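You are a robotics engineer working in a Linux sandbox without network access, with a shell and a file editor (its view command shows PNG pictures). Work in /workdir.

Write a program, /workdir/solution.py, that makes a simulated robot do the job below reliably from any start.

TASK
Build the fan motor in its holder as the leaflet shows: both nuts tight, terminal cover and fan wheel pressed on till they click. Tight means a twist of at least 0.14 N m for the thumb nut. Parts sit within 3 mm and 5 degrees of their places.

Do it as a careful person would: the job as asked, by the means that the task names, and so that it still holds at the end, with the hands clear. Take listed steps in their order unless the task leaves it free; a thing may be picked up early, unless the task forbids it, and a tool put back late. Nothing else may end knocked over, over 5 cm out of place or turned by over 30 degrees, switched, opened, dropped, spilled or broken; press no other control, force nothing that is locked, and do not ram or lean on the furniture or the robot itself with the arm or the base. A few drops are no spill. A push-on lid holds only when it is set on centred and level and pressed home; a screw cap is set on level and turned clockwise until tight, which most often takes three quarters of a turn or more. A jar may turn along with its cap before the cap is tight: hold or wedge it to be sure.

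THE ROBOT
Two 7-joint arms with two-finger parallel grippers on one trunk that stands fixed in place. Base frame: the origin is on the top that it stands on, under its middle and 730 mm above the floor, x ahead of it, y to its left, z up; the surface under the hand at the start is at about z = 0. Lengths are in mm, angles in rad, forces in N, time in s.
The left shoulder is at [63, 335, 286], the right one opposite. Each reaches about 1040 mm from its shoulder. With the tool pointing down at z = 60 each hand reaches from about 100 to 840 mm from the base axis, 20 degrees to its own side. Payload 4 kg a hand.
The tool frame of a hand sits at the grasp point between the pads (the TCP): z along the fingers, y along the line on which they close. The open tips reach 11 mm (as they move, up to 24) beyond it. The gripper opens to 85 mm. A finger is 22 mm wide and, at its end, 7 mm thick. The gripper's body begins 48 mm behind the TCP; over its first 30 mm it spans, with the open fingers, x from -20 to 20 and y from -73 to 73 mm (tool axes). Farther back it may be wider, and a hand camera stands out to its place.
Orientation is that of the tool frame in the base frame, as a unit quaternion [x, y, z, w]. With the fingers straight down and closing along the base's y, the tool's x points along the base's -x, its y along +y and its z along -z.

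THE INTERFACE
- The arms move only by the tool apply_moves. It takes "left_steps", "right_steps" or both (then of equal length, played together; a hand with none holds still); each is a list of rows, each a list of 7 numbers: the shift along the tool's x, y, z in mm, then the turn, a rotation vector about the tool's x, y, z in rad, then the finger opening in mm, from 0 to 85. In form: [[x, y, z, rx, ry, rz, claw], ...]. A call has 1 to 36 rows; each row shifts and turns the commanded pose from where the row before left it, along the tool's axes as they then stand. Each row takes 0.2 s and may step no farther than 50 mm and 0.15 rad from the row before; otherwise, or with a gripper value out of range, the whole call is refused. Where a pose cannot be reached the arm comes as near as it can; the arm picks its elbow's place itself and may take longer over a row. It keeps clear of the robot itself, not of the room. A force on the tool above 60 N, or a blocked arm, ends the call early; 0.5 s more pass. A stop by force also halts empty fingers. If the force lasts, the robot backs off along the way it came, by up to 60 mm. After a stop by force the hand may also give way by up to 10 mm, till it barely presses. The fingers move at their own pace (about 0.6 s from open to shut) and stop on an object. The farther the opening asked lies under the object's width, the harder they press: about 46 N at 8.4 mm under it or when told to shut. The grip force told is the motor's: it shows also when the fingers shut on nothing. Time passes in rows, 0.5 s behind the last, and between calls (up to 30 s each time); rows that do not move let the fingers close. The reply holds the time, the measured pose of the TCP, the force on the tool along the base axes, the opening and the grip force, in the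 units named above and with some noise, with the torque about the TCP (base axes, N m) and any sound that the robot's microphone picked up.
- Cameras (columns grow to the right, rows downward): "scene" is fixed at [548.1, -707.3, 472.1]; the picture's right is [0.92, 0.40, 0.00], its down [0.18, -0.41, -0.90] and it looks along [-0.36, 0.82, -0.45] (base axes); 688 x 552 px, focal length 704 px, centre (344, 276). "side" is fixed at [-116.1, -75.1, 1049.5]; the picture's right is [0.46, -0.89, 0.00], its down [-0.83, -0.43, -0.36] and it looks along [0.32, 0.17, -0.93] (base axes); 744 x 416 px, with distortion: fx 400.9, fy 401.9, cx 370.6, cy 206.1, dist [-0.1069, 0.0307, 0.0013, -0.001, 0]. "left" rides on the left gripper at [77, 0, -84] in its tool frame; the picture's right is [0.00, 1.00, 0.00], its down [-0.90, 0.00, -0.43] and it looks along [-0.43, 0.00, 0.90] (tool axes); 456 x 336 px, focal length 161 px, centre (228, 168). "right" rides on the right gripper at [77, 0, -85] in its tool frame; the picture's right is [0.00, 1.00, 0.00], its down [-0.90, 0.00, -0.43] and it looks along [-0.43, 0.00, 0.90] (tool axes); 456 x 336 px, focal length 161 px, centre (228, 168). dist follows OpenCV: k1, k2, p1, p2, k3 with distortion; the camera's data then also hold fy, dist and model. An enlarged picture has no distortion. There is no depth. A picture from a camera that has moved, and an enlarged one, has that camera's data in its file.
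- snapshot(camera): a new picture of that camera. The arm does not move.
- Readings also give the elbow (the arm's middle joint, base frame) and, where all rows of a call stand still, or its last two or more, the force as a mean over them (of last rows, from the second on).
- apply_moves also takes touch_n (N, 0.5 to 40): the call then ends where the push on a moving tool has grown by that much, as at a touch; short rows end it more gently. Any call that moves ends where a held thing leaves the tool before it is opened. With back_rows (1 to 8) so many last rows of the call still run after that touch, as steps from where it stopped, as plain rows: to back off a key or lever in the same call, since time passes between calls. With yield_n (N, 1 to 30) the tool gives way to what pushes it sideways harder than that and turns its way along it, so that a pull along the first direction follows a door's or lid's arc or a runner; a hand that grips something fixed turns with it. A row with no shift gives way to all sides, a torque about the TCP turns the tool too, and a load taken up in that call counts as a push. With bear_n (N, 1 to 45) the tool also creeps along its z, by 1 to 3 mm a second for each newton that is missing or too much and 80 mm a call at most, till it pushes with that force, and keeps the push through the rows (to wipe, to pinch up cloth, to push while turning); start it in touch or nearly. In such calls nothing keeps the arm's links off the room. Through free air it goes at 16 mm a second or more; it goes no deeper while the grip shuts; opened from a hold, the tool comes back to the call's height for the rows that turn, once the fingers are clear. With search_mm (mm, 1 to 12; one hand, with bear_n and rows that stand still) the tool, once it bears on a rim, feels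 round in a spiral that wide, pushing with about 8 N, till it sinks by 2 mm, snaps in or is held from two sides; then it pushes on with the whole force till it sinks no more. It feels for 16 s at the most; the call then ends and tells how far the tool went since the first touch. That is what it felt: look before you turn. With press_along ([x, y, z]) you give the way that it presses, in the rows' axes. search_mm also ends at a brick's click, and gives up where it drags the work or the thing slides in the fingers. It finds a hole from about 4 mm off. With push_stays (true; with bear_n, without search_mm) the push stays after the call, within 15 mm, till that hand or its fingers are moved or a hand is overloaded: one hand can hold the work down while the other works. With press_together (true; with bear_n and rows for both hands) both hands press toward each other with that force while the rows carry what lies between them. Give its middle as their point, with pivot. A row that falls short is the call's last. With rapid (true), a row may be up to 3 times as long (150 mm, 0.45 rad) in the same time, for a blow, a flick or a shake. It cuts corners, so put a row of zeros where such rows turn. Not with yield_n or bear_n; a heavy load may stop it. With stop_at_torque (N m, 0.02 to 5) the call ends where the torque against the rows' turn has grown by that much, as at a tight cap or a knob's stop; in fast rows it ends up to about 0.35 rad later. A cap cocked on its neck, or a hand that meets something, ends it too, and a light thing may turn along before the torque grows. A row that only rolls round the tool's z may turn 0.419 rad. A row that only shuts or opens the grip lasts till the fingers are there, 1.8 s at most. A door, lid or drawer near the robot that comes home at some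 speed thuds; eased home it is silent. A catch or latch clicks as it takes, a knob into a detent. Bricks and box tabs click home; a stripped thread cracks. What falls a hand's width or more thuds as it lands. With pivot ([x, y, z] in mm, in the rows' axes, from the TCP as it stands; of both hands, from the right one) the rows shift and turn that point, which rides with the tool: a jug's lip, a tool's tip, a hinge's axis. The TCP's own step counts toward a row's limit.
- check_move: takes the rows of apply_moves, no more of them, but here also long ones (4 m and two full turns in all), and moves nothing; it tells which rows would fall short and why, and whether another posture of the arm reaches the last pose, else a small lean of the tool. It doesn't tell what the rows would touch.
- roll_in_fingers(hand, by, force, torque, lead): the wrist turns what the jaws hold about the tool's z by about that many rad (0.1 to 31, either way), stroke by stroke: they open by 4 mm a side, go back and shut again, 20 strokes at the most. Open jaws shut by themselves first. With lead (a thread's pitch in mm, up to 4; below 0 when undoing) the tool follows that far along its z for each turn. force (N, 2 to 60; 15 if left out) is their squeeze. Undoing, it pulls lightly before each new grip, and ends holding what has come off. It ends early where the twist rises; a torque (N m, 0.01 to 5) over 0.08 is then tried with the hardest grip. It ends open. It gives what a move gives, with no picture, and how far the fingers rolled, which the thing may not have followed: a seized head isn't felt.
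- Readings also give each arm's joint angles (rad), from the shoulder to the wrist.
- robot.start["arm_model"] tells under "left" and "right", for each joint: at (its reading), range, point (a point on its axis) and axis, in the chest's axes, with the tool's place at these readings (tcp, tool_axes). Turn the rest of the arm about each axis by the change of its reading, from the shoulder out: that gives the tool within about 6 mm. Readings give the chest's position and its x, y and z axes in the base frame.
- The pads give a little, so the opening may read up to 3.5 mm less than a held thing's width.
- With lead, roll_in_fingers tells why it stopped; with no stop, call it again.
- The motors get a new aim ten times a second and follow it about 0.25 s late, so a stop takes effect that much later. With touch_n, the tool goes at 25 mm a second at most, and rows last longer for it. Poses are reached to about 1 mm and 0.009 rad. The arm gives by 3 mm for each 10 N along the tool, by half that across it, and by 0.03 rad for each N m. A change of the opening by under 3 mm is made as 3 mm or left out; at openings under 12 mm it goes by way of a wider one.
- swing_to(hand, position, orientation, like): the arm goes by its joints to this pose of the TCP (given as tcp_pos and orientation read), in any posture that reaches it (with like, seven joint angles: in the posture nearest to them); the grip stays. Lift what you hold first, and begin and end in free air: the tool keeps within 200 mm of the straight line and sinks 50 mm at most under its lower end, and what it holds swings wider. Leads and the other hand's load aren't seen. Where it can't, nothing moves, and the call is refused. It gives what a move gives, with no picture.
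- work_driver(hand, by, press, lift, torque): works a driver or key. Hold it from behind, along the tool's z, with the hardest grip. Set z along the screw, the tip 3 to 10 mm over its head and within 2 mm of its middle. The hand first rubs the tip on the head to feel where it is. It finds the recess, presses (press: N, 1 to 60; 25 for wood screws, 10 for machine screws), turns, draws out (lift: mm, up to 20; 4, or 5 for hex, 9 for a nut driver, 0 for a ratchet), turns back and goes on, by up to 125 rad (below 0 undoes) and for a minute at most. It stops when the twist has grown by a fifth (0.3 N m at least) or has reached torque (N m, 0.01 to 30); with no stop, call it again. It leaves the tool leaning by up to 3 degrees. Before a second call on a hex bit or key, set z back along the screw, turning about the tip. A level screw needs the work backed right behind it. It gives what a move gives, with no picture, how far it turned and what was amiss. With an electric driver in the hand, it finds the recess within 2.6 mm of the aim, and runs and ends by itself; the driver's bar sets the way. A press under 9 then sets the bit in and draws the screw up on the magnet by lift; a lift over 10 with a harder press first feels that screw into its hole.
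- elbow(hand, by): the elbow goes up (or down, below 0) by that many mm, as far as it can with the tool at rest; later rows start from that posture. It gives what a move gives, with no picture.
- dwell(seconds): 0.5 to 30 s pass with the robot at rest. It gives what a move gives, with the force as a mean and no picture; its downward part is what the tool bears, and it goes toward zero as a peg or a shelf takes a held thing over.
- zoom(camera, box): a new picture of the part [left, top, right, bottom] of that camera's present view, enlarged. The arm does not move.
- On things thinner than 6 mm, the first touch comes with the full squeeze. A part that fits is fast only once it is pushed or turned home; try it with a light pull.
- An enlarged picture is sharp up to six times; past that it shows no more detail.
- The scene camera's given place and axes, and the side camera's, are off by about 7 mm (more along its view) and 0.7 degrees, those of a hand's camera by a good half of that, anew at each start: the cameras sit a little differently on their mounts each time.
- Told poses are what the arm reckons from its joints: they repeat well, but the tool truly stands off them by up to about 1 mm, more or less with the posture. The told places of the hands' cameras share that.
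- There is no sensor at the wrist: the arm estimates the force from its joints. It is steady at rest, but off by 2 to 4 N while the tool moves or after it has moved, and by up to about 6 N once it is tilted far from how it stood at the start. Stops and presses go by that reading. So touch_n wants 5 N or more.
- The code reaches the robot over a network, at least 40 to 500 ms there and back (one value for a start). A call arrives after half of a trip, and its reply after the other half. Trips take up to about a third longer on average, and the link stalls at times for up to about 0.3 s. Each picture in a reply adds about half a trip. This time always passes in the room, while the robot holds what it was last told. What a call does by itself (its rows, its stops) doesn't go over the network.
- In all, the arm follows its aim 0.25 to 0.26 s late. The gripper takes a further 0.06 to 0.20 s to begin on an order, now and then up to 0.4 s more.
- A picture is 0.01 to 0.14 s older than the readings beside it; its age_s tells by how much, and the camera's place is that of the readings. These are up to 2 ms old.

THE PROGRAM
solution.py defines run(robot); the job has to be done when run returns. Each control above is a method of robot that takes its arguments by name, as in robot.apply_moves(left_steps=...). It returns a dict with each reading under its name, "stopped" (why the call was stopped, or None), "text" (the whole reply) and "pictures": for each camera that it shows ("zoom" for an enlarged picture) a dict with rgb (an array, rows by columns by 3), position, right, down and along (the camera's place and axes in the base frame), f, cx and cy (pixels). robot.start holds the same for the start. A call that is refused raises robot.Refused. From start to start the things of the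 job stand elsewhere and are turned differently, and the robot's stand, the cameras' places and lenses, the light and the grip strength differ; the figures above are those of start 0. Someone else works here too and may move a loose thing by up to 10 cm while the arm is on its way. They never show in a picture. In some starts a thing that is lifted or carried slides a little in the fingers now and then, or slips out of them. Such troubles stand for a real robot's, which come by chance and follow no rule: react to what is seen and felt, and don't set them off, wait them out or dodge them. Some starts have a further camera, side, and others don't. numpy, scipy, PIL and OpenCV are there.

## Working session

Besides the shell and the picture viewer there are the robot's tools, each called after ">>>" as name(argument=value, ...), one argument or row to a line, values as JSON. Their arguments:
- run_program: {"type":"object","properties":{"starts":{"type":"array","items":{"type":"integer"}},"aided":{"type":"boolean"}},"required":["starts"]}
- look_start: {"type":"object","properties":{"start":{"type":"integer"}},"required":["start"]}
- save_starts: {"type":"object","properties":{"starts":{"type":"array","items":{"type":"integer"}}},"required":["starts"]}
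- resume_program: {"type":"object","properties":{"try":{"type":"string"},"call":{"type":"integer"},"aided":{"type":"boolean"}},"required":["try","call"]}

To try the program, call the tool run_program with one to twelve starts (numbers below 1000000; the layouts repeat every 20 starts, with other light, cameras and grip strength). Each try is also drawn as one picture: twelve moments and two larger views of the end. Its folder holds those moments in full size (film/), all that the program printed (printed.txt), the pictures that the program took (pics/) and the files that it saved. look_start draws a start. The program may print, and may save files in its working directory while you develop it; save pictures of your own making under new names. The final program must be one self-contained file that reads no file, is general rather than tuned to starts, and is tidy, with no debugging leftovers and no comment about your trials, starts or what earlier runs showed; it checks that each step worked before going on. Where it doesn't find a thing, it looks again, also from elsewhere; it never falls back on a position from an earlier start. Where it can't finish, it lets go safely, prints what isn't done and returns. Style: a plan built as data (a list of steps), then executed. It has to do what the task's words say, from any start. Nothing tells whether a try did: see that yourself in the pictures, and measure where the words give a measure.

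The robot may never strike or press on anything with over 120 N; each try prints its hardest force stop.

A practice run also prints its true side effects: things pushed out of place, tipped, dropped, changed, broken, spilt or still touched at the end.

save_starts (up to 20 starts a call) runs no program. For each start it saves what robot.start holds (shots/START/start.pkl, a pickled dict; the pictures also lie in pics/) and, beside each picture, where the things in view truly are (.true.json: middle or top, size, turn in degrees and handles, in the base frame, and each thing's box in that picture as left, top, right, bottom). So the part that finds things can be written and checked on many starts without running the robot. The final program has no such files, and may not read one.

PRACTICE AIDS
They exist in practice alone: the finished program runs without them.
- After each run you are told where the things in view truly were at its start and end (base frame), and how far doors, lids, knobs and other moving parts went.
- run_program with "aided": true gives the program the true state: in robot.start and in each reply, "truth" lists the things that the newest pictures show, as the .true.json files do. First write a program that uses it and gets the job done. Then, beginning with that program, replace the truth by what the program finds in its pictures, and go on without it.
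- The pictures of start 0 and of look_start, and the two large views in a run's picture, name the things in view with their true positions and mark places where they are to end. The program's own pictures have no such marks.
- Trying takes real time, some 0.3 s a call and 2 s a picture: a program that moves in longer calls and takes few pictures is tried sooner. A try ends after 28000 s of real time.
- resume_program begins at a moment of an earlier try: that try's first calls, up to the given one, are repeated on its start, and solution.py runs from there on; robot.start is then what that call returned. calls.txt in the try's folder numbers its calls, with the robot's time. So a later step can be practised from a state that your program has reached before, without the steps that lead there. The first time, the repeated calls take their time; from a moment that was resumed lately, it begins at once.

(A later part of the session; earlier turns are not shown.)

```bash
cd /workdir && cat src/f_bench.py src/g_find.py
```

```text
# ---------------------------------------------------------------- the bench, and ways over it

CELL = 4.0
LEVELS = np.array([20, 28, 36, 48, *range(60, 300, 20), 340, 400, 500, 1000])
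VIAS = ((380, 170, 300), (250, 0, 200), (230, -150, 190))


@dataclass(eq=False)
class Thing:
    kind: str
    pose: np.ndarray

    @property
    def shape(self):
        return SHAPES[self.kind]

    @property
    def corners(self):
        return moved(self.pose, self.shape.corners)

    @property
    def middle(self):
        return moved(self.pose, self.shape.middle)

    def is_near(self, other, within):
        return self.kind == other.kind and np.linalg.norm(self.middle - other.middle) < within


class Bench:
    """What is known to lie where, and how a hand gets about without touching it.

    `motor` is the bracket's pose, `fitted` holds parts in the bracket's frame, `loose` those on the table,
    and `clutter` holds, for each of the LEVELS, a map of distances from all else that reaches up to it.
    """

    def __init__(self, robot):
        readings = dict(robot.start)
        self.hands = [Hand(robot, side, readings) for side in ("left", "right")]
        self.motor = None
        self.fitted = []
        self.loose = []
        self.clutter = None

    def other(self, hand):
        return self.hands[hand is self.hands[0]]

    @property
    def top(self):
        """The height of the motor as far as it is built."""
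        return max([STUD_TOP] + [part.pose[2, 3] + part.shape.height for part in self.fitted])

    def assembly(self):
        """Shapes and poses of the bracket and of the parts on it."""
        if self.motor is None:
            return []
        return [(SHAPES["bracket"], self.motor)] + [(part.shape, self.motor @ part.pose) for part in self.fitted]

    def solids(self, skip=None):
        return self.assembly() + [(thing.shape, thing.pose) for thing in self.loose if thing is not skip]

    def things_gap(self, balls, skip=None):
        """The least distance of the balls from the motor and the loose parts, up to 40 mm."""
        least = 40.0
        for shape, pose in self.solids(skip):
            local = moved(inverse(pose), balls[:, :3])
            near = np.linalg.norm(local - shape.middle, axis=1) - balls[:, 3] < shape.radius + 40
            if near.any():
                least = min(least, (shape.distance(local[near]) - balls[near, 3]).min())
        return least

    def room_gap(self, balls, skip=None):
        """The least distance of the balls from all that stands on the table."""
        if self.clutter is None:
            return self.things_gap(balls, skip)
        cells = np.clip(np.rint((balls[:, :2] - np.array(TABLE)[:, 0]) / CELL), 0, np.array(self.clutter.shape[:2]) - 1)
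        level = self.clutter[tuple(cells.astype(int).T)]
        gaps = np.hypot(level, np.maximum(balls[:, 2:3] - LEVELS, 0)).min(1) - balls[:, 3] - CELL / 2
        return min(gaps.min(), self.things_gap(balls, skip))

    def leeway(self, hand, joints, opening, load=(), planning=False):
        """The free space round an arm in this posture, in mm. Planning takes the other arm to be parked."""
        other = self.other(hand)
        tool, upper, fore = hand.arm.links(joints)
        balls = placed(tool, np.vstack([HAND_BALLS + (0, 0, 0, 5), finger_balls(opening), *load]))
        body = np.vstack([MAST_BALLS, other.arm.balls(tuple(other.park_joints if planning else other.joints))])
        return min((balls[:, 2] - balls[:, 3]).min(), self.room_gap(np.vstack([balls, fore])),
                   gap(np.vstack([balls, upper, fore]), body) - 12, gap(balls, hand.arm.column) - 12)

    def posture(self, hand, tool, opening):
        """Joint angles that reach the tool pose with nothing in the way, or None."""
        for elbow_out in (0, 80, -80):
            joints = hand.arm.solve(tool, elbow_out)
            if joints is not None and self.leeway(hand, joints, opening, planning=True) > 0:
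                return joints
        return None

    def straight(self, hand, joints, start, goal, opening, planning=False):
        """The joint angles at the end of a straight move, or None if it is out of reach or touches something."""
        count = int(distance(start, goal) / 15) + 1
        elbow_out = hand.arm.elbow_out(joints)
        for part in np.arange(1, count + 1) / count:
            joints = hand.arm.solve(shift(*(part * (goal - start)[:3, 3])) @ start, elbow_out, joints)
            if joints is None or self.leeway(hand, joints, opening, planning=planning) < 0:
                return None
        return joints

    def posture_above(self, hand, tool, opening, rise):
        """The posture that far above a tool pose, if the hand can go straight down from there, or None."""
        joints = self.posture(hand, tool, opening)
        if joints is not None:
            return self.straight(hand, joints, tool, shift(z=rise) @ tool, opening, planning=True)
        return None

    def sweep_is_clear(self, hand, start, end, margin):
        count = int(np.abs(end - start).max() / 0.04) + 2
        needed = np.minimum(2.5 * np.minimum(np.arange(count), np.arange(count)[::-1]), margin)
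        return all(self.leeway(hand, joints, hand.opening, hand.load) > needed[k]
                   for k, joints in enumerate(np.linspace(start, end, count)) if k)

    def raised(self, hand, pose, joints):
        """The pose and poses straight above it, with their postures, as far up as the way is free."""
        ladder = [(pose, joints)]
        for _ in range(5):
            joints = self.straight(hand, joints, pose, shift(z=35) @ pose, hand.opening)
            if joints is None or pose[2, 3] > 270:
                break
            pose = shift(z=35) @ pose
            ladder.append((pose, joints))
        return ladder

    def route(self, hand, goal, joints):
        """The way to the goal: a pose straight above the hand, then poses and postures to swing to."""
        ends = sorted(itertools.product(self.raised(hand, hand.aim, hand.joints), self.raised(hand, goal, joints)),
                      key=lambda pair: pair[0][0][2, 3] + pair[1][0][2, 3])
        vias = [shift(x, y * hand.sign, z) @ pointing_down(np.pi - 0.6 * hand.sign) for x, y, z in VIAS]
        detours = [[]] + [[(via, hand.arm.solve(via))] for via in vias]
        for margin, stops, (first, last) in itertools.product((15, 6), detours, ends):
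            postures = [posture for _, posture in (first, *stops, last)]
            if all(self.sweep_is_clear(hand, a, b, margin) for a, b in zip(postures, postures[1:])):
                return first[0], [*stops, last]
        raise Trouble(f"there is no free way for the {hand.side} hand")

    def follow(self, hand, goal, joints):
        up, stops = self.route(hand, goal, joints)
        hand.rise(up[2, 3])
        for pose, posture in stops:
            hand.swing(pose, posture)
        if distance(goal, hand.aim) > 1:
            hand.glide(goal)

    def park(self, hand):
        if distance(hand.tool, hand.park) > 10:
            self.follow(hand, hand.park, hand.park_joints)

    def travel(self, hand, goal, joints):
        """Takes the hand to a pose in free air, with the other hand out of the way."""
        self.park(self.other(hand))
        self.follow(hand, goal, joints)
# ---------------------------------------------------------------- finding things on the table

@dataclass
class Mark:
    """The patch by which a part is first spotted, the colours that the part shows (the patch's first), and
    the least turn after which it looks the same (0 if it is round)."""
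    radius: float
    at: tuple
    colours: tuple
    period: float = 0.0


MARKS = {
    "bracket": Mark(75, (0, 15, 14), (PLAIN,), 2 * np.pi),
    "bush": Mark(8, (0, 0, 8), (PLAIN,)),
    "spacer": Mark(7, (0, 0, 11), (BLUE,)),
    "collar": Mark(7.5, (0, 0, 6), (ORANGE,)),
    "nut": Mark(10.6, (0, 0, 14), (GOLD,)),
    "cover": Mark(9, (0, 0, 9), (RED,), np.pi),
    "bridge": Mark(8, (0, 0, 10), (GOLD, PLAIN), np.pi),
    "strap": Mark(22, (0, 0, 7), (GOLD,), np.pi),
    "stator": Mark(15, (0, TERMINAL, 18), (RED, PLAIN), 2 * np.pi),
    "rotor": Mark(15, (0, 0, 27), (PLAIN,)),
    "fan": Mark(55, (0, 0, 28), (PLAIN,), 2 * np.pi / 5),
}
STATIONS = (((140, 215, 0.0), (420, 215, 0.2)), ((280, 40, 0.9), (330, 330, -1.2)), ((330, 120, -2.4), (200, 90, 0.0)))


def spots(view, mark, height):
    """Places at that height where the view shows a patch like the mark, with mat near by."""
    cell = mark.radius / 4
    colours = view.on_table(view.colours, cell, height)
    patch, seen = (colours == mark.colours[0]) | (colours == GLARE), colours != UNSEEN

    def share(mask, blur):
        return np.divide(*(cv2.GaussianBlur(layer.astype(np.float32), (0, 0), blur) + floor
                           for layer, floor in ((mask, 0), (seen, 0.05))))

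    response = (share(patch, 2.4) - share(patch, 5.6)) * seen * (share(colours == MAT, 5.6) > 0.1)
    peaks = (response > 0.25) & (response == cv2.dilate(response, np.ones((7, 7))))
    cells = np.argwhere(peaks)[np.argsort(-response[peaks])[:10]]
    return [np.array([*(index * cell + np.array(TABLE)[:, 0]), height]) for index in cells]


def likeness(view, kind, fit, others=(), on_mat=True):
    """From 0 to 1: how well edges, colours and the mat round it bear out that the part is at the fitted pose."""
    shape = SHAPES[kind]
    colours, inside, blocked = view.silhouette(shape, fit.pose, others)
    right = np.isin(colours, (*MARKS[kind].colours, GLARE))[inside & ~blocked]
    score = fit.support * right.sum() / (len(right) + 2)
    if on_mat:
        away = ndimage.distance_transform_edt(~view.silhouette(shape, fit.pose, others, swept=True)[1])
        around = (colours == MAT)[(away > 2) & (away < 6) & ~blocked]
        score *= 0.3 + 0.7 * around.sum() / (len(around) + 2)
    return score * view.covers(view.project(moved(fit.pose, shape.balls[:, :3]))).mean()


def period(kind, pose):
    """The least turn about the vertical after which a part in this pose looks the same; 0 for any turn."""
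    return MARKS[kind].period if abs(pose[2, 2]) > 0.99 else 2 * np.pi


def sightings(view, kind, others=(), rest=UPRIGHT):
    """Likenesses and poses of what may be such a part, resting on the table in the given way."""
    shape, mark = SHAPES[kind], MARKS[kind]
    edges, patch = shape.edges(5000 * rest[2, :3]), moved(rest, mark.at)
    bounds = np.linalg.norm(shape.corners - mark.at, axis=1).max() + 15
    step = max(mark.radius / 12, 0.8)
    yaws = np.arange(0, period(kind, rest) + 1e-6, 3 / shape.radius)
    offsets = np.array([shift(x * step, y * step) for x in range(-3, 4) for y in range(-3, 4)])
    found = []
    for spot in spots(view, mark, patch[2]):
        near = view.crop(spot + list(itertools.product((-bounds, bounds), (-bounds, bounds), (-spot[2], shape.height))))
        poses = np.array([standing(*spot[:2], yaw) @ shift(*-patch[:2]) @ rest for yaw in yaws])
        blur = max(1.2, step * view.scale(spot) / 2)
        pose = search_edges(near, edges, (offsets[:, None] @ poses).reshape(-1, 4, 4), blur)
        fit = refit([near], shape, pose, (3, 3, 0, 0, 0, 0.1 * (len(yaws) > 1)), others, (3 * blur, 3, 2, 1.5, 1.5))
        found.append((likeness(near, kind, fit, others), fit.pose))
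    return found


def in_shadow(points, eye, balls):
    """Which of the points lie behind the balls as seen from the eye."""
    rays, centres = unit(points - eye), balls[:, :3] - eye
    spans = np.linalg.norm(centres, axis=1)
    widths = np.sqrt(np.maximum(1 - ((balls[:, 3] + 10) / spans) ** 2, 0))
    return np.any([rays @ centre > width for centre, width in zip(unit(centres), widths)], 0)


class Scout(Bench):
    """Finds the bracket, the parts and whatever else stands on the table."""

    def __init__(self, robot, kinds):
        super().__init__(robot)
        self.kinds = Counter(kinds)
        self.views = []
        self.rounds = 0
        self.mistaken = []

    @property
    def missing(self):
        return self.kinds - Counter(thing.kind for thing in self.fitted + self.loose)

    def look_round(self):
        """Takes overviews with both hands from the next set of stations."""
        stations = STATIONS[self.rounds % len(STATIONS)]
        self.rounds += 1
        for hand, (x, y, yaw) in itertools.product(self.hands, stations):
            tool = pointing_down(yaw * hand.sign)
            tool = shift(*((x, y * hand.sign, 450) - moved(tool, CAMERA_MOUNT[:3, 3]))) @ tool
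            joints = self.posture(hand, tool, 85)
            if joints is not None:
                self.travel(hand, tool, joints)
                hand.go(claw=85, rest=3)
                other = self.other(hand)
                body = [MAST_BALLS, hand.arm.column, *hand.arm.links(hand.joints)[1:], other.arm.balls(tuple(other.joints))]
                self.views.append((hand, hand.overview(), np.vstack(body)))

    def find_bracket(self, step):
        self.motor = None
        self.look_round()
        score, pose = max((found for _, view, _ in self.views for found in sightings(view, "bracket")),
                          key=lambda found: found[0], default=(0, None))
        if score < 0.35:
            raise Trouble("the bracket is not in sight")
        self.motor = pose
        for hand in reversed(self.hands):
            self.calibrate(hand)

    def views_from(self, hand, tools, points, margin):
        """Enlarged pictures of the points, from those of the tool poses that the hand can take."""
        views = []
        for tool in tools:
            joints = self.posture(hand, tool, hand.opening)
            if joints is not None:
                self.travel(hand, tool, joints)
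                hand.go(rest=2)
                views.append(hand.look(points, margin))
        return views

    def calibrate(self, hand):
        """Finds how the camera sits on the hand, from views of the bracket all round."""
        shape = SHAPES["bracket"]
        tools = [self.motor @ turn(z=yaw) @ shift(back, 0, height) @ pointing_down(0) for yaw, back, height in (
            (np.pi, 77, 150), (np.pi, 0, 165), (0, 77, 150), (0, 0, 165), (-np.pi / 2, 0, 165))]
        views = self.views_from(hand, tools, moved(self.motor, shape.corners[::2] + (0, 0, PLATE)), 15)
        if len(views) < 3:
            raise Trouble(f"the {hand.side} hand cannot get round the bracket")
        nearby = [shift(x, y) @ self.motor for x in range(-20, 21, 2) for y in range(-20, 21, 2)]
        motor = np.mean([search_edges(view, view.edges(shape, self.motor), nearby, 3.0) for view in views], 0)

        def sight(view):
            return view, shape, (), lambda values: inverse(view.camera @ twist(values[:6])) @ motor @ twist(values[6:])

        fit = fit_edges([sight(view) for view in views], (5, 5, 5, 0.01, 0.01, 0.01, 3, 3, 0, 0, 0, 0.02),
                        (20, 14, 10, 8, 5, 3, 2, 2, 1.5, 1.5))
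        if fit.support < 0.6:
            raise Trouble("the bracket does not show clearly")
        hand.lens = hand.lens @ twist(fit.values[:6])
        self.motor = motor @ twist(fit.values[6:])

    def find_parts(self, step=None):
        """Finds the parts that are still to be fitted, looking from further stations while one is missing."""
        if not self.views:
            self.rounds = 0
            self.look_round()
        while True:
            self.loose = []
            self.take_stock(slice(1))
            self.take_stock(slice(1, None))
            if not self.missing or self.rounds >= len(STATIONS):
                break
            self.look_round()
        self.map_clutter()
        self.views = []

    def take_stock(self, ways):
        """Adds the likeliest sightings of missing parts, for a slice of the ways in which they may rest."""
        found = []
        for hand, view, _ in self.views:
            view.camera = view.tool @ CAMERA_MOUNT @ hand.lens
            found += [(score, Thing(kind, pose), view) for kind in self.missing for rest in rests(kind)[ways]
                      for score, pose in sightings(view, kind, self.solids(), rest) if score > 0.3]

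        def merit(score, thing, view):
            echo = max((s for s, t, v in found if v is not view and thing.is_near(t, 6)), default=0)
            doubt = sum(thing.is_near(t, 10) for t in self.mistaken)
            return score + 0.3 * echo - 0.3 * doubt - max(0, distance(thing.pose, self.motor) - 400) / 400

        for value, thing in sorted(((merit(*entry), entry[1]) for entry in found), key=lambda entry: -entry[0]):
            if value > 0.5 and self.missing[thing.kind] and self.things_gap(placed(thing.pose, thing.shape.balls)) > -1:
                self.loose.append(thing)

    def inspect(self, thing):
        """Looks at a part closely from several sides, to tell how it lies."""
        def stations(hand):
            for lean in (0, 0.5, -0.5):
                tools = [shift(*thing.middle) @ pointing_down(yaw, lean) @ shift(25, 0, -115) for yaw in range(6)]
                tools = [tool for tool in tools if self.posture(hand, tool, 60) is not None]
                if tools:
                    return tools[::1 + len(tools) // 5]
            return []

        hand = max(self.hands, key=lambda hand: len(stations(hand)))
        hand.go(claw=60, rest=1)
        views, others = self.views_from(hand, stations(hand), thing.corners, 25), self.solids(thing)
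        best, evidence = None, 0
        for rest in rests(thing.kind):
            found = [entry for view in views for entry in sightings(view, thing.kind, others, rest)]
            sway = float(rest is not UPRIGHT)
            for _, pose in sorted(found, key=lambda entry: -entry[0])[:3]:
                sigmas = (1, 1, 0.7 * sway, 0.03 * sway, 0.03 * sway, 0.1 * bool(period(thing.kind, rest)))
                fit = refit(views, thing.shape, pose, sigmas, others)
                score = np.mean([likeness(view, thing.kind, fit, others) for view in views])
                if fit.count * (score - 0.4) > evidence:
                    best, evidence = fit.pose, fit.count * (score - 0.4)
        if best is None:
            self.mistaken.append(thing)
            raise Trouble(f"the {thing.kind} is not where it was seen")
        thing.pose = best

    def map_clutter(self):
        """Takes all that hides the mat, and is no known part or flat tape, for an obstacle.

        Small obstacles are taken to be low, and large ones to rise steeply away from the robot.
        """
        layers = [view.on_table(view.colours, CELL) for _, view, _ in self.views]
        mat = np.any([colours == MAT for colours in layers], 0)
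        points = np.pad(np.argwhere(~mat) * CELL + np.array(TABLE)[:, 0], ((0, 0), (0, 1)))
        covered, light = np.zeros((2, *mat.shape), bool)
        for (_, view, body), colours in zip(self.views, layers):
            clear = view.unhidden(points, self.solids()) & ~in_shadow(points, view.camera[:3, 3], body)
            red = view.on_table(view.rgb[..., 0].copy(), CELL, outside=0)
            covered[~mat] |= clear
            light[~mat] |= clear & (red[~mat] > 1.3 * np.median(red[colours == MAT]))
        for (shape, pose), height in itertools.product(self.solids(), (5, 25)):
            covered[~mat] &= shape.distance(moved(inverse(pose), points + (0, 0, height))) > 6
        covered &= ~light | ndimage.binary_opening(covered, np.ones((8, 8)))
        covered = ndimage.binary_opening(covered, np.ones((2, 2)))
        depth = ndimage.distance_transform_edt(~mat) * CELL
        rows = np.arange(len(mat))[:, None]
        run = (rows - np.maximum.accumulate(rows * mat)) * CELL
        large = ndimage.binary_propagation(covered & (depth > 50), mask=covered)
        heights = covered * (20 + np.where(large, 1.5 * run, np.minimum(depth, 40)))
        self.clutter = np.dstack([cv2.distanceTransform((heights <= level).astype(np.uint8), cv2.DIST_L2, 5).clip(0, 99) * CELL
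                                  for level in (0, *LEVELS[:-1])])
```

```bash
cd /workdir && cat src/h_work.py
```

```text
# ---------------------------------------------------------------- taking parts up and setting them down

SIDES = (0.0, np.pi)
ENDS = (np.pi / 2, -np.pi / 2)
ROUND = tuple(np.arange(24) * np.pi / 12)
SLIGHT_LEANS = (0.0, 0.2, -0.2)
ALL_LEANS = SLIGHT_LEANS + (0.4, -0.4, 0.55, -0.55, 0.7, 0.85)
TIPPING_LEANS = ALL_LEANS + (-0.7, -0.79, -0.87, 0.79)
HOVER = 85.0


@dataclass
class Grip:
    """A way to hold a part that lies as `rest`: its width there, how high the finger tips end, and the tool's yaws."""
    width: float
    tips: float
    yaws: tuple = ROUND
    squeeze: float = 6.0
    at: tuple = (0.0, 0.0)
    cost: float = 0.0
    slack: float = 11.0
    rest: np.ndarray = field(default_factory=lambda: UPRIGHT)

    @property
    def opening(self):
        return min(self.width + self.slack, 85.0)

    def tool(self, yaw, pitch):
        """The tool's pose in the part's frame."""
        aside = np.clip(-16 * np.sin(pitch), -6, 6)
        height = self.tips + (11 - abs(aside)) * abs(np.sin(pitch))
        tips = inverse(self.rest) @ shift(*self.at, height) @ pointing_down(yaw, pitch)
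        return tips @ shift(-aside, 0, -tip_reach(self.width))


BAR_GRIPS = [Grip(22, 2, SIDES), Grip(76, 2, ENDS, cost=1.0)] + [Grip(22, 2, SIDES, at=(x, 0), cost=0.8) for x in (-20, 20)]
GRIPS = {
    "bush": [Grip(16, 4, squeeze=5)],
    "spacer": [Grip(12.3, 5)],
    "collar": [Grip(15, 2)],
    "nut": [Grip(21.5, 12)],
    "cover": [Grip(12.6, 4.5, SIDES), Grip(20.6, 4.5, ENDS, cost=0.5)],
    "bridge": BAR_GRIPS,
    "strap": BAR_GRIPS,
    "stator": [Grip(72, 2, ENDS, 9, (0, 9))],
    "rotor": [Grip(15, 32.8), Grip(6, 46, cost=0.5)],
    "fan": [Grip(22, 35)],
}


def grips_on(thing):
    """The grips that suit the way in which the thing lies."""
    ways = [(UPRIGHT, None)] + [(rest @ turn(z=spin), width) for rest, width in FALLS[thing.kind] for spin in SIDES]
    rest, width = max(ways, key=lambda way: way[0][2, :3] @ thing.pose[2, :3])
    grips = [Grip(width, 2, SIDES, 5, rest=rest)] if width else GRIPS[thing.kind]
    if abs(rest[2, 2]) < 0.01:
        grips.append(Grip(thing.shape.height, 2, ENDS, 5, moved(rest, thing.shape.middle)[:2], 1.0, rest=rest))
    return grips + [replace(grip, slack=4.5, cost=grip.cost + 3) for grip in grips]


def off_table(tool, opening):
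    """The tool pose, raised if need be so that the fingers clear the table."""
    fingers = placed(tool, finger_balls(opening))
    return shift(z=max(0, 1 - (fingers[:, 2] - fingers[:, 3]).min())) @ tool


@dataclass
class Grasp:
    """A hand, its pose on a thing, and where the thing is to go, with the postures above either place."""
    hand: Hand
    thing: Thing
    grip: Grip
    tool: np.ndarray
    posture: np.ndarray
    goal: np.ndarray
    goal_posture: np.ndarray
    cost: float


class Carrier(Scout):
    """Picks parts up, and sets them down on the table."""

    def __init__(self, robot, kinds):
        super().__init__(robot, kinds)
        self.tried = []

    def best_grasp(self, thing, goals, leans, rise):
        """The easiest grasp that suits both the thing's place and one of the poses that goals(tool) gives."""
        options = []
        for hand, grip, pitch in itertools.product(self.hands, grips_on(thing), leans):
            for yaw in grip.yaws:
                tool = grip.tool(yaw, pitch)
                wrist = moved(thing.pose @ tool, (0, 0, -WRIST_BEHIND_TCP))
                if hand.arm.in_reach(wrist):
                    stretch = abs(np.linalg.norm(wrist - hand.arm.shoulder) - 450) / 300
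                    crossing = max(0, -hand.sign * wrist[1]) / 500
                    fingers = placed(thing.pose @ tool, finger_balls(grip.opening))
                    cramp = max(0, 10 - self.room_gap(fingers, thing)) / 10
                    repeats = sum(other is hand and np.linalg.norm(earlier - wrist) < 40
                                  and axis @ (thing.pose @ tool)[:3, 0] > 0.7 for other, earlier, axis in self.tried)
                    cost = 3 * abs(pitch) + grip.cost + stretch ** 2 + crossing + cramp + 0.7 * repeats
                    options.append((cost, hand, grip, tool))
        best = None
        for cost, hand, grip, tool in sorted(options, key=lambda option: option[0]):
            if best and cost > best.cost:
                break
            posture = self.posture_above(hand, thing.pose @ tool, grip.opening, HOVER)
            if posture is None:
                continue
            cost += 0.03 * abs(posture[6] - hand.joints[6]) + 0.2 * max(0, abs(posture[6]) - 2.4)
            for goal in goals(tool):
                if best and cost > best.cost:
                    break
                if (goal @ tool)[2, 2] > -0.55:
                    continue
                there = self.posture_above(hand, off_table(goal @ tool, grip.width), grip.opening, rise)
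                if there is not None:
                    total = cost + 0.03 * abs(there[6] - posture[6]) + 0.5 * max(0, abs(there[6]) - 2.2)
                    if best is None or total < best.cost:
                        best = Grasp(hand, thing, grip, tool, posture, goal, there, total)
        return best

    def neighbours(self, thing):
        return [(shape, pose) for shape, pose in self.solids(thing) if distance(pose, thing.pose) < 160]

    def pick(self, grasp):
        hand, thing, grip, shape = grasp.hand, grasp.thing, grasp.grip, grasp.thing.shape
        spin = 0.05 * bool(period(thing.kind, thing.pose))
        tool = thing.pose @ grasp.tool
        self.tried.append((hand, moved(tool, (0, 0, -WRIST_BEHIND_TCP)), tool[:3, 0]))
        hand.go(claw=grip.opening, rest=1)
        self.travel(hand, shift(z=HOVER) @ tool, grasp.posture)
        hand.go(rest=2)
        view, others = hand.look(thing.corners, 12), self.neighbours(thing)
        nearby = [shift(x, y) @ thing.pose for x in range(-7, 8) for y in range(-7, 8)]
        pose = search_edges(view, view.edges(shape, thing.pose, others), nearby, 2.0)
        fit = refit([view], shape, pose, (2, 2, 0, 0, 0, spin), others)
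        if likeness(view, thing.kind, fit, others, on_mat=thing.corners[:, 2].min() < 3) < 0.45:
            self.mistaken.append(thing)
            raise Trouble(f"the {thing.kind} is not where it was seen")
        thing.pose = fit.pose
        tool = thing.pose @ grasp.tool
        hand.glide(shift(z=HOVER - 15) @ tool, shift(z=np.ptp(thing.corners[:, 2]) + 6 - grip.tips) @ tool)
        hand.go(tool, step=4, rest=1, touch_n=10)
        if distance(hand.tool, tool) > 3.5:
            raise Trouble(f"the fingers do not get down beside the {thing.kind}")
        hand.go(claw=grip.width - grip.squeeze, rest=3)
        if not hand.grips or abs(hand.opening - grip.width + 1.5) > 4:
            raise Trouble(f"the fingers missed the {thing.kind}")
        view = hand.look(thing.corners)
        centred = view.tool @ inverse(grasp.tool)
        centred[2, 3] = thing.pose[2, 3]
        fit = refit([view], GRIPPED_SHAPES[thing.kind], centred, (1, 1, 0, 0, 0, spin / 2), others)
        if fit.support < 0.3:
            raise Trouble(f"the {thing.kind} does not sit well in the fingers")
        hand.holding = Thing(thing.kind, inverse(view.tool) @ fit.pose)
        self.loose.remove(thing)
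        hand.glide(shift(z=12) @ hand.aim, step=4)
        hand.glide(shift(z=HOVER - 12) @ hand.aim, step=25)

    def watch_held(self, hand, view):
        """Checks that the part is still in the fingers, and finds how it sits there."""
        part = hand.holding
        if not hand.grips:
            raise Trouble(f"the {part.kind} has slipped out")
        shape, pose = GRIPPED_SHAPES[part.kind], view.tool @ part.pose
        pads = view.tool @ shift(z=tip_reach(hand.opening) - 5)
        slides = [pads @ shift(x, 0, z) @ turn(y=pitch) @ inverse(pads) @ pose
                  for x in range(-5, 6) for z in range(-3, 9) for pitch in np.linspace(-0.2, 0.2, 11)]
        slid = search_edges(view, view.edges(shape, pose), slides, 2.0)
        fit = refit([view], shape, pose, (1, 0.5, 0.3, 0.003, 0.01, 0.01), axes=view.tool)
        other = refit([view], shape, slid, (1, 0.5, 1, 0.003, 0.03, 0.01), axes=view.tool)
        fit = other if other.support > fit.support + 0.12 else fit
        if fit.support < 0.3:
            raise Trouble(f"the {part.kind} has shifted in the fingers")
        part.pose = inverse(view.tool) @ fit.pose

    def free_places(self, shape, rests, count=4):
        """Poses on the table, within easy reach, at which the shape rests so and has room round it for the fingers."""
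        radius = shape.radius + 30
        spots = [(x, y) for x in range(180, 441, 20) for y in range(-300, 301, 20) if abs(y - self.motor[1, 3]) < 300]
        spots.sort(key=lambda spot: np.hypot(spot[0] - 300, spot[1] / 2))
        places = []
        for spot in spots:
            if len(places) < count and all(np.hypot(*np.subtract(spot, place)) > 70 for place in places):
                if self.room_gap(np.array([(*spot, 10, radius)])) > 0:
                    places.append(spot)
        return [standing(*spot, yaw) @ shift(*-moved(rest, shape.middle)[:2]) @ rest
                for rest in rests for spot in places for yaw in ROUND[::3]]

    def set_down(self, hand, goal, posture):
        part = hand.holding
        tool = off_table(goal @ inverse(part.pose), hand.opening)
        self.travel(hand, shift(z=HOVER) @ tool, posture)
        hand.glide(shift(z=12) @ tool, step=20)
        hand.go(shift(z=-6) @ tool, step=1, touch_n=7)
        hand.go(claw=hand.opening + 11, rest=2)
        hand.holding = None
        self.loose.append(Thing(part.kind, goal))
        hand.glide(shift(z=HOVER) @ hand.aim, step=15)

    def rearrange(self, thing):
        """Stands a part upright at a handy place. Failing that, lays it so that this can be done next."""
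        def grasp_to(start, goals):
            leans = ALL_LEANS if start.pose[2, 2] > 0.8 else TIPPING_LEANS
            return self.best_grasp(start, lambda tool: goals, leans, HOVER)

        upright = self.free_places(thing.shape, [UPRIGHT])
        grasp = grasp_to(thing, upright)
        if grasp is None and thing.pose[2, 2] < 0.8:
            on_side = [rest for rest in rests(thing.kind) if abs(rest[2, 2]) < 0.01]
            places = [place for place in self.free_places(thing.shape, on_side, 2)
                      if grasp_to(Thing(thing.kind, place), upright)]
            grasp = (grasp_to(thing, places + [place @ turn(z=np.pi) for place in places])
                     or grasp_to(thing, self.free_places(thing.shape, [grips_on(thing)[0].rest])))
        if grasp is None:
            beside = [other for other in self.loose if other is not thing and other.pose[2, 2] > 0.8
                      and other.shape.distance(moved(inverse(other.pose), thing.middle)) < thing.shape.radius + 35]
            grasp = next(filter(None, (grasp_to(other, self.free_places(other.shape, [UPRIGHT])) for other in beside)), None)
        if grasp is None:
            raise Trouble(f"the {thing.kind} is out of reach")
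        self.pick(grasp)
        self.set_down(grasp.hand, grasp.goal, grasp.goal_posture)

    def let_go(self):
        """Frees both hands and lifts them clear. A part that is being carried goes back on the table."""
        for hand in self.hands:
            if hand.holding and hand.grips:
                hand.rise(self.top + 12 - (hand.aim @ hand.holding.pose)[2, 3] + hand.aim[2, 3])
                for goal in self.free_places(hand.holding.shape, rests(hand.holding.kind)):
                    tool = off_table(goal @ inverse(hand.holding.pose), hand.opening)
                    posture = self.posture_above(hand, tool, min(hand.opening + 11, 85), HOVER)
                    if posture is not None:
                        self.set_down(hand, goal, posture)
                        break
                else:
                    raise Trouble(f"there is no room to set the {hand.holding.kind} down")
            hand.holding = None
            if hand.grips:
                hand.go(claw=hand.opening + 9, rest=2)
            hand.rise(self.top + 50)
```

```bash
cd /workdir && cat src/i_build.py; cat build.py tmp/rec.py tmp/dev.py tmp/e2.py
```

```text
# ---------------------------------------------------------------- building the motor

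NUT_PITCH = 0.8
NUT_TORQUE = 0.25
ATTEMPTS = 7


@dataclass
class Step:
    """What to do, with which part, where its foot ends in the bracket's frame, and at what height it enters."""
    action: str
    kind: str = ""
    seat: tuple = ()
    entry: float = STUD_TOP

    def __str__(self):
        return f"{self.action.replace('_', ' ')} {self.kind}".strip()


class Builder(Carrier):
    """The actions of the plan. Each raises Trouble unless it finds that it has worked."""

    def carry_out(self, step):
        self.tried = []
        for attempt in range(ATTEMPTS):
            try:
                self.retrying = attempt > 0
                if self.retrying:
                    self.let_go()
                return getattr(self, step.action)(step)
            except Trouble as trouble:
                print(f"{step}: {trouble}")
        raise Trouble(f"{step} failed {ATTEMPTS} times")

    def watch_motor(self, hand, blinds=(), close=()):
        """Finds the motor anew as this hand sees it from where it is, past the shapes in `blinds`."""
        views = [hand.look(moved(self.motor, SHAPES["bracket"].corners * (1, 1, 0.8) + (0, 0, PLATE)), 4), *close]
        for view in views:
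            view.blinds += blinds
        motor, built = self.motor, self.assembly()

        def sight(view, shape, pose):
            others = [other for other in built if other[1] is not pose]
            return view, shape, others, lambda values: inverse(view.camera) @ motor @ twist(values) @ inverse(motor) @ pose

        fit = fit_edges([sight(view, *solid) for view in views for solid in built], (2, 2, 1, 0, 0, 0.015),
                        (12, 8, 5, 3, 2, 1.5, 1.5))
        if fit.support < 0.2 or abs(motor[2, 3] + fit.values[2]) > 2.5:
            raise Trouble("the bracket does not show in its holder")
        self.motor = motor @ twist(fit.values)

    def stand_over(self, seat, height):
        """Brings the handier hand upright over a point of the motor. Returns it and its yaw on the motor."""
        options = []
        for hand, yaw in itertools.product(self.hands, SIDES):
            tool = self.motor @ shift(*seat[:2], height) @ pointing_down(yaw)
            joints = self.posture(hand, tool, 30)
            if joints is not None:
                cost = np.abs(joints - hand.joints).max() + 10 * max(0, abs(joints[6]) - 1.6)
                options.append((cost + distance(tool, hand.tool) / 100, hand, yaw, tool, joints))
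        if not options:
            raise Trouble("no hand gets over the motor")
        _, hand, yaw, tool, joints = min(options, key=lambda option: option[0])
        hand.go(claw=30, rest=1)
        self.travel(hand, tool, joints)
        hand.go(rest=2)
        return hand, yaw

    def height_on_motor(self, hand, kind, place, highest):
        """How far the part shows above a place in the bracket's frame, or None if it is not seen over it."""
        shape = SHAPES[kind]
        self.watch_motor(hand, [(shape, self.motor @ place)])
        pose = self.motor @ place
        others = [solid for solid in self.assembly() if distance(solid[1], pose) > 7 or solid[0] is not shape]
        view = hand.look(moved(pose, np.vstack([shape.corners, shape.corners + (0, 0, highest)])), 6)
        yaws = np.arange(0, MARKS[kind].period, 0.04) if kind == "fan" else [0]
        poses = [pose @ standing(0, 0, yaw, z) for z in np.arange(highest + 1) for yaw in yaws]
        pose = search_edges(view, view.edges(shape, pose, others), poses, 2.0)
        fit = refit([view], shape, pose, (0.4, 0.4, 2, 0.01, 0.01, 0.02 * bool(MARKS[kind].period)), others)
        if likeness(view, kind, fit, others, on_mat=False) < 0.35:
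            return None
        return fit.pose[2, 3] - (self.motor @ place)[2, 3]

    # -- sliding a part on

    def grasp_for(self, step):
        seat = self.motor @ shift(*step.seat)
        repeat = MARKS[step.kind].period

        def goals(tool):
            if repeat >= np.pi:
                return [seat @ turn(z=yaw) for yaw in np.arange(0, 6, repeat)]
            return [seat @ turn(z=yaw - np.arctan2(-tool[1, 0], -tool[0, 0])) for yaw in SIDES]

        leans = ALL_LEANS if step.kind == "rotor" else SLIGHT_LEANS
        grasps = [self.best_grasp(thing, goals, leans, self.top + 12 - step.seat[2])
                  for thing in self.loose if thing.kind == step.kind and thing.pose[2, 2] > 0.8]
        return min(filter(None, grasps), key=lambda grasp: grasp.cost, default=None)

    def fetch(self, step):
        """Picks up a part so that it can be put on, first rearranging one if none lies well."""
        for moves in range(6):
            things = [thing for thing in self.loose if thing.kind == step.kind]
            if not things:
                raise Trouble(f"no {step.kind} is in sight")
            for thing in things:
                if thing.corners[:, 2].min() < 3 and (self.retrying or moves or thing.pose[2, 2] < 0.99):
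                    self.inspect(thing)
            grasp = self.grasp_for(step)
            if grasp:
                self.pick(grasp)
                return grasp
            self.rearrange(things[-1])
        raise Trouble(f"no grasp on the {step.kind} fits the motor")

    def lower(self, hand, step, place):
        """Lines the held part up over its place and lowers it, feeling for the hole if it stops short."""
        part = hand.holding

        def tool(height):
            return self.motor @ shift(z=height - step.seat[2]) @ place @ inverse(part.pose)

        def foot():
            return (inverse(self.motor) @ hand.tool @ part.pose)[2, 3]

        hand.rise(tool(self.top + 10)[2, 3])
        hand.glide(tool(self.top + 12), step=10, rest=3)
        close = hand.look(moved(hand.tool @ part.pose, np.vstack([part.shape.corners, (0, 0, -20)])), 6)
        self.watch_held(hand, close)
        self.watch_motor(hand, [(part.shape, close.tool @ part.pose)], [close])
        hand.glide(tool(self.top + 6), tool(step.entry + 4), step=5, rest=2, touch_n=15)
        hand.go(tool(step.seat[2] - 6), step=1.5, touch_n=12)
        for _ in range(2):
            if foot() > step.seat[2] + 2 and hand.grips:
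                hand.go(rest=3, bear_n=14, search_mm=3, press_along=(-hand.aim[2, :3]).tolist())
        if not hand.grips:
            raise Trouble(f"the {part.kind} has slipped out")
        return foot() < max(step.seat[2] + 2, step.entry - 8)

    def slide_on(self, step):
        if self.retrying:
            self.find_parts()
            if self.missing[step.kind] and self.found_on_motor(step):
                return
        grasp = self.fetch(step)
        hand, place = grasp.hand, inverse(self.motor) @ grasp.goal
        for other in self.hands:
            other.sounds = ""
        self.travel(hand, shift(z=self.top + 12 - step.seat[2]) @ grasp.goal @ inverse(hand.holding.pose), grasp.goal_posture)
        if not any(self.lower(hand, step, place) for _ in range(3)):
            raise Trouble(f"the {step.kind} does not go on")
        hand.holding = None
        hand.go(claw=grasp.grip.width + 8, rest=2)
        hand.rise(max(self.top, step.seat[2] + grasp.thing.shape.height) + 45)
        hand.go(rest=2)
        height = self.height_on_motor(hand, step.kind, place, 6)
        if height is None or height > 3:
            raise Trouble(f"the {step.kind} does not show at its seat")
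        self.fitted.append(Thing(step.kind, place))

    def found_on_motor(self, step):
        """Looks for a part that is missing from the table over its seat. One that hangs above it counts as loose."""
        hand, _ = self.stand_over(step.seat, 190)
        place = shift(*step.seat)
        height = self.height_on_motor(hand, step.kind, place, step.entry - step.seat[2])
        if height is not None and height < 2.5:
            self.fitted.append(Thing(step.kind, place))
            return True
        if height is not None:
            self.loose.append(Thing(step.kind, self.motor @ shift(z=height) @ place))
        return False

    # -- fastening

    def strokes(self, hand, count, squeeze, sink):
        """Turns the nut between the fingers, in strokes short enough to keep them off the shaft."""
        opened, shut = 28.0, GRIPS["nut"][0].width - squeeze
        rows = [[0, 0, 0, 0, 0, -0.34, opened]] * 5 + [[0, 0, sink, 0, 0, 0, shut]] + [[0, 0, 0, 0, 0, 0.34, shut]] * 5
        rows += [[0, 0, 0, 0, 0, 0, shut], [0, 0, 0, 0, 0, 0, opened]]
        for _ in range(count):
            stopped = hand.call("apply_moves", **{hand.side + "_steps": rows})["stopped"]
            hand.aim = hand.tool if stopped else hand.aim @ shift(z=sink)
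            if stopped:
                raise Trouble(stopped)

    def screw_tight(self, step):
        nut, grip = self.fitted[-1], GRIPS["nut"][0]
        hand, yaw = self.stand_over(step.seat, self.top + 45)
        height = self.height_on_motor(hand, "nut", shift(*step.seat), 8)
        if height is None:
            raise Trouble("the nut does not show on its stud")
        tool = self.motor @ shift(*step.seat) @ shift(z=max(height, 0)) @ grip.tool(yaw, 0)
        hand.glide(shift(z=15) @ tool, claw=28, step=15)
        hand.glide(tool, step=3, touch_n=12)
        hand.glide(tool @ turn(z=0.85))
        count = int(max(height, 0) / NUT_PITCH * 2 * np.pi / 1.7) + 3
        self.strokes(hand, count, 3, max(height, 0) / count)
        self.strokes(hand, 2, 6, 0)
        hand.glide(hand.aim @ turn(z=-1.25), rest=1)
        reply = hand.call("roll_in_fingers", hand=hand.side, by=0.8, force=15, torque=NUT_TORQUE)
        hand.aim, hand.claw = hand.tool, hand.opening
        hand.rise(self.top + 45)
        hand.go(rest=2)
        height = self.height_on_motor(hand, "nut", shift(*step.seat), 8)
        if "rose to the torque" not in reply["text"] or height is None or height > 2:
            raise Trouble("the nut is not tight yet")
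        nut.pose = shift(*step.seat)

    def press_home(self, step):
        """Presses the part with the shut finger tips, harder and harder, till it clicks."""
        part = self.fitted[-1]

        def clicked():
            return any("snap" in hand.sounds for hand in self.hands)

        if not clicked():
            hand, yaw = self.stand_over(step.seat, self.top + 45)
            self.watch_motor(hand)
            tool = self.motor @ shift(*step.seat) @ shift(z=part.shape.height + tip_reach(0)) @ pointing_down(yaw)
            hand.go(claw=0, rest=3)
            if hand.opening > 3:
                raise Trouble("the fingers do not shut")
            hand.glide(shift(z=12) @ tool, step=8)
            hand.go(shift(z=-4) @ tool, step=1, touch_n=8)
            for force in (22, 30, 38, 45):
                if not clicked():
                    hand.go(rest=6, bear_n=force)
            if not clicked():
                hand.go(shift(z=-3) @ hand.aim, step=1, rest=3)
            hand.rise(self.top + 45)
        if not clicked():
            raise Trouble(f"the {step.kind} has not clicked")
        part.pose[2, 3] = step.seat[2]

    def check_motor(self, step):
        """Checks that the finished motor stands in its holder."""
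        self.watch_motor(self.stand_over((-45, 0), self.top + 60)[0])

    def withdraw(self):
        self.let_go()
        for hand in self.hands:
            self.park(hand)


# ---------------------------------------------------------------- the plan

PLAN = [
    Step("find_bracket"),
    Step("find_parts"),
    Step("slide_on", "bush", (-STUD, 0, PLATE)),
    Step("slide_on", "bush", (STUD, 0, PLATE)),
    Step("slide_on", "bridge", (0, 0, 26)),
    Step("slide_on", "stator", (0, 0, 40)),
    Step("slide_on", "rotor", (0, 0, 24), entry=40),
    Step("slide_on", "spacer", (-STUD, 0, 54)),
    Step("slide_on", "spacer", (STUD, 0, 54)),
    Step("slide_on", "collar", (0, 0, 64), entry=100),
    Step("slide_on", "strap", (0, 0, 73), entry=100),
    Step("slide_on", "nut", (-STUD, 0, 86)),
    Step("screw_tight", "nut", (-STUD, 0, 81)),
    Step("slide_on", "nut", (STUD, 0, 86)),
    Step("screw_tight", "nut", (STUD, 0, 81)),
    Step("slide_on", "cover", (0, TERMINAL, 64), entry=70),
    Step("press_home", "cover", (0, TERMINAL, 63)),
    Step("slide_on", "fan", (0, 0, 88.5), entry=100),
    Step("press_home", "fan", (0, 0, 87)),
    Step("check_motor"),
]


def run(robot):
    builder = Builder(robot, [step.kind for step in PLAN if step.action == "slide_on"])
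    for index, step in enumerate(PLAN):
        try:
            builder.carry_out(step)
        except Trouble as trouble:
            print(f"{trouble}. Not done:", ", ".join(map(str, PLAN[index:])))
            break
    try:
        builder.withdraw()
    except Trouble as trouble:
        print(f"The hands are not parked: {trouble}")
import sys,glob
src='\n\n'.join(open(f).read() for f in sorted(glob.glob('/workdir/src/*.py')))
open('/workdir/tmp/sol.py','w').write(src)
extra=''.join('\n\n'+open(f).read() for f in sys.argv[1:])
open('/workdir/solution.py','w').write(src+extra)
import pickle as _pk, time as _time, traceback as _tb
class Recorder:
    def __init__(s,robot):
        s._r=robot; s.start=robot.start; s.Refused=robot.Refused; s.log=[]; s.tag=''; s.npic=0
    def __getattr__(s,name):
        def f(**kw):
            try: r=getattr(s._r,name)(**kw)
            except s.Refused as e:
                s.log.append(dict(name=name,kw=kw,refused=str(e),tag=s.tag)); print('  REFUSED',name,e); raise
            q={k:v for k,v in r.items() if k!='pictures'}
            q['pictures']={c:{k:v for k,v in p.items() if k!='rgb'} for c,p in r.get('pictures',{}).items()}
            s.npic+=len(q['pictures'])
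            s.log.append(dict(name=name,kw=kw,reply=q,tag=s.tag))
            return r
        return f
    def dump(s):
        _pk.dump(dict(start=s.start,log=s.log),open('log.pkl','wb'))
# ======== development overlay (not part of the final program)
import os as _os, sys as _sys
LOG=open('trace.txt','w')
def P(*a):
    print(*[np.round(x,2) if isinstance(x,(np.ndarray,float)) else x for x in a],file=LOG,flush=True)
np.set_printoptions(precision=2,suppress=True,linewidth=170)
G={}
def _name(shape): return [n for n,s in SHAPES.items() if s is shape][0]
def _caller(n=2): return _sys._getframe(n).f_code.co_name
_refit=refit
def refit(views,shape,pose,*a,**k):
    f=_refit(views,shape,pose,*a,**k)
    if _caller()!='sightings':
        if _caller()!='inspect': P('   fit',_caller(),_name(shape),'pic',len(G['r'].log),f.values[:3],np.degrees(f.values[3:]).round(1),'sup',f.support,f.count)
        G['fits'].append(dict(call=len(G['r'].log),who=_caller(),kind=_name(shape),start=pose,pose=f.pose,support=f.support,camera=views[0].camera,tool=views[0].tool,
            others=[(_name(s),p) for s,p in (a[1] if len(a)>1 else ())]))
    return f
_fe=fit_edges
def fit_edges(*a,**k):
    f=_fe(*a,**k)
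    if _caller() in('watch_motor','calibrate'): P('   fit',_caller(),'pic',len(G['r'].log),f.values[:3],np.degrees(f.values[3:6]).round(2),f.values[6:8],'sup',f.support,f.count)
    return f
_lk=likeness
def likeness(*a,**k):
    s=_lk(*a,**k)
    if _caller() not in('sightings','<listcomp>','inspect'): P('     likeness',float(s))
    return s
_call=Hand.call
def _hc(h,control,**kw):
    r=_call(h,control,**kw)
    if control!='zoom' and (r['stopped'] or r.get('heard') or 'bear_n' in kw or control=='roll_in_fingers'):
        B=G['B']; part=h.tool@h.holding.pose if h.holding else h.tool
        if B.motor is not None: part=inverse(B.motor)@part
        ex=[l for l in r['text'].split('\n') if not l.startswith(('left','right','time','chest','stopped in','heard'))]
        P('   >',len(G['r'].log),_caller(3),{k:v for k,v in kw.items() if k in('touch_n','bear_n')},'at',part[:3,3].round(1),'F',h.force,'w',h.opening,(r['stopped'] or '').split('):')[-1][:60],r.get('heard') or '',' '.join(ex)[:150])
    return r
Hand.call=_hc
_pick=Carrier.pick
def _pk2(s,g):
    P('  pick',g.thing.kind,g.hand.side,g.thing.pose[:3,3].round(),'lean',round(180-np.degrees(tilt(g.thing.pose@g.tool))),round(180-np.degrees(tilt(g.goal@g.tool))),'w',g.grip.width,g.grip.at,'cost',g.cost,'call',len(G['r'].log),'staging'*bool(distance(g.goal,s.motor@shift(z=50))>70))
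    _pick(s,g); P('    holds',g.hand.opening,g.hand.readings[g.hand.side+'_grip_force'])
Carrier.pick=_pk2
_ts=Scout.take_stock
def _ts2(s,w):
    _ts(s,w)
    if w.start: P('  stock',len(s.views),' '.join(f"{t.kind}({t.middle[0]:.0f},{t.middle[1]:.0f}{'/%.0f'%np.degrees(tilt(t.pose)) if t.pose[2,2]<.99 else ''})" for t in s.loose),'MISSING'*bool(s.missing),dict(s.missing) or '')
Scout.take_stock=_ts2
_hom=Builder.height_on_motor
def _hom2(*a,**k):
    h=_hom(*a,**k); P('     height',h); return h
Builder.height_on_motor=_hom2
_in=Scout.inspect
def _in2(s,t):
    n=len(G['fits']); a=len(G['r'].log); G['r'].tag='inspect'
    try: _in(s,t)
    finally:
        G['r'].tag=''; best={}
        for f in G['fits'][n:]:
            k=round(np.degrees(tilt(f['start']))),round(abs(f['start'][2,0]),1); best[k]=max(best.get(k,0),round(f['support'],2))
        P('  inspect',t.kind,'calls',a,len(G['r'].log),'->',t.middle.round(1),'tilt',round(np.degrees(tilt(t.pose))),best)
Scout.inspect=_in2
_lr=Scout.look_round
def _lr2(s):
    G['r'].tag='survey'; _lr(s); G['r'].tag=''
Scout.look_round=_lr2
_lg=Carrier.let_go
def _lg2(s):
    if _caller()=='carry_out': _save(s,'r%d'%len(G['r'].log))
    _lg(s)
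Carrier.let_go=_lg2
_print=print
def print(*a,**k):
    _print(*a,**k) if 'file' in k else (_print('[%d]'%len(G['r'].log),*[str(x)[:160] for x in a]),_print('!!',len(G['r'].log),*a,file=LOG,flush=True))
def _save(B,name):
    G['states'][name]=_pk.dumps(dict(index=G['i'],call=len(G['r'].log)+G['base'],motor=B.motor,fitted=[(t.kind,t.pose) for t in B.fitted],loose=[(t.kind,t.pose) for t in B.loose],
      readings={k:v for k,v in B.hands[0].readings.items() if k not in('pictures','arm_model')},hands=[(h.lens,h.aim,h.claw,h.sounds,h.holding and (h.holding.kind,h.holding.pose)) for h in B.hands]))
_co=Builder.carry_out
def _co2(B,step):
    G['B']=B; G['i']=[s is step for s in PLAN].index(True); R=G.get('resume')
    if R:
        if G['i']<R['index']: return
        G['resume']=None; B.motor=R['motor']; B.fitted=[Thing(*x) for x in R['fitted']]; B.loose=[Thing(*x) for x in R['loose']]; B.clutter=R['clutter']
        B.hands[0].readings.update(R['readings']); B.hands[0].readings.update(G['now'])
        for h,(l,a,c,so,ho) in zip(B.hands,R['hands']): h.lens,h.aim,h.claw,h.sounds,h.holding=l,a,c,so,ho and Thing(*ho)
        if R['name'][0]=='r':
            act=getattr(B,step.action)
            def first(st): delattr(B,step.action); raise Trouble('resumed')
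            setattr(B,step.action,first)
    _save(B,'s%d'%G['i']); P('STEP',G['i'],str(step),'call',len(G['r'].log),'t',B.hands[0].readings['time'])
    _co(B,step)
    if G['i']>=STOP_AFTER: raise KeyboardInterrupt
Builder.carry_out=_co2
_run=run
STOP_AFTER=99; RESUME=None
def run(robot):
    robot=G['r']=Recorder(robot); G.update(states={},fits=[],base=0)
    if RESUME:
        D=_pk.load(open(f'/workdir/runs/{RESUME[0]}/states.pkl','rb')); G['now']={k:v for k,v in robot.start.items() if k!='pictures'}
        G['resume']=_pk.loads(D['states'][RESUME[1]])|dict(clutter=None if D['clutter'] is None else D['clutter'].astype(float),name=RESUME[1]); G['base']=G['resume']['call']
        robot.start=_pk.load(open(f'/workdir/runs/{RESUME[0]}/log.pkl','rb'))['start']
    try: _run(robot)
    except KeyboardInterrupt: pass
    except Exception: _tb.print_exc(file=LOG); LOG.flush(); print('CRASH',_tb.format_exc()[-300:])
    finally:
        robot.dump(); B=G['B']; P('END t',B.hands[0].readings['time'],'cpu',_time.process_time(),'MB',__import__('resource').getrusage(0).ru_maxrss//1024)
        _pk.dump(dict(states=G['states'],fits=G['fits'],clutter=None if B.clutter is None else B.clutter.clip(-5,120).astype(np.int8),lens=[h.lens for h in B.hands]),open('states.pkl','wb'))
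# experiment: lay parts down by hand, then find them and stand them up again
GROUPS=[[('nut',[0,2]),('bush',[0]),('rotor',[0])],[('cover',[0,2]),('spacer',[0]),('fan',[0])],[('bridge',[0,1]),('collar',[0]),('nut',[1])],[('strap',[0,1]),('cover',[1]),('rotor',[1])]]
def _group():
    k=0
    while True:
        try: _os.mkdir(f'/workdir/tmp/lock/{k}'); return GROUPS[k%4]
        except FileExistsError: k+=1
def _tr(kind):
    for e in G['r'].log[::-1]:
        T=[(t['centre'],t.get('size')) for t in e.get('reply',{}).get('truth') or [] if kind in t['name']]
        if T: return T
_go=grips_on
def topple(B,step):
    global grips_on
    G['grp']=G.get('grp') or _group()
    for kind,ways in G['grp']:
        for w in ways:
            t=[x for x in B.loose if x.kind==kind][-1]; rest,width=FALLS[kind][w]
            if t.pose[2,2]>.99 and width:
                yaws=ROUND if not MARKS[kind].period else ENDS if width in(76,20.6) else SIDES
                grips_on=lambda th:[Grip(width,{'rotor':14,'nut':9}.get(kind,2),yaws,5)]
            goals=B.free_places(t.shape,[rest@turn(z=s) for s in ((0,np.pi) if MARKS[kind].period==np.pi else (0,))])
            g=B.best_grasp(t,lambda tool:[x for x in goals if kind=='fan' or abs((x@tool)[2,1])<.05],TIPPING_LEANS+(0,0.2)*(kind=='fan'),HOVER); grips_on=_go
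            if g is None: P('NO TOPPLE',kind,w); break
            try:
                B.pick(g); B.set_down(g.hand,g.goal,g.goal_posture); t=B.loose[-1]; want=t.pose
                P('LAID',kind,w,t.middle); B.inspect(t); P('  truth',_tr(kind))
                if abs(t.pose[2,:3]@want[2,:3])<.9 or abs(t.pose[2,2]-want[2,2])>.5: t.pose=want; P('  WRONG')
            except Trouble as e: P('!!',e); B.let_go()
def recover(B,step):
    B.find_parts()
    for kind,ways in G['grp']:
        for t in [x for x in B.loose if x.kind==kind]:
            try:
                for n in range(4):
                    B.inspect(t); P('  truth',_tr(kind))
                    if t.pose[2,2]>.8: break
                    c=_time.process_time(); B.rearrange(t); t=B.loose[-1]; P('  cpu',_time.process_time()-c)
            except Trouble as e: P('!!',e); B.let_go()
Builder.topple=topple; Builder.recover=recover
KINDS=[s.kind for s in PLAN if s.action=='slide_on']
_B=Builder.__init__
Builder.__init__=lambda s,r,k:_B(s,r,KINDS)
PLAN=PLAN[:2]+[Step('topple'),Step('recover')]
```

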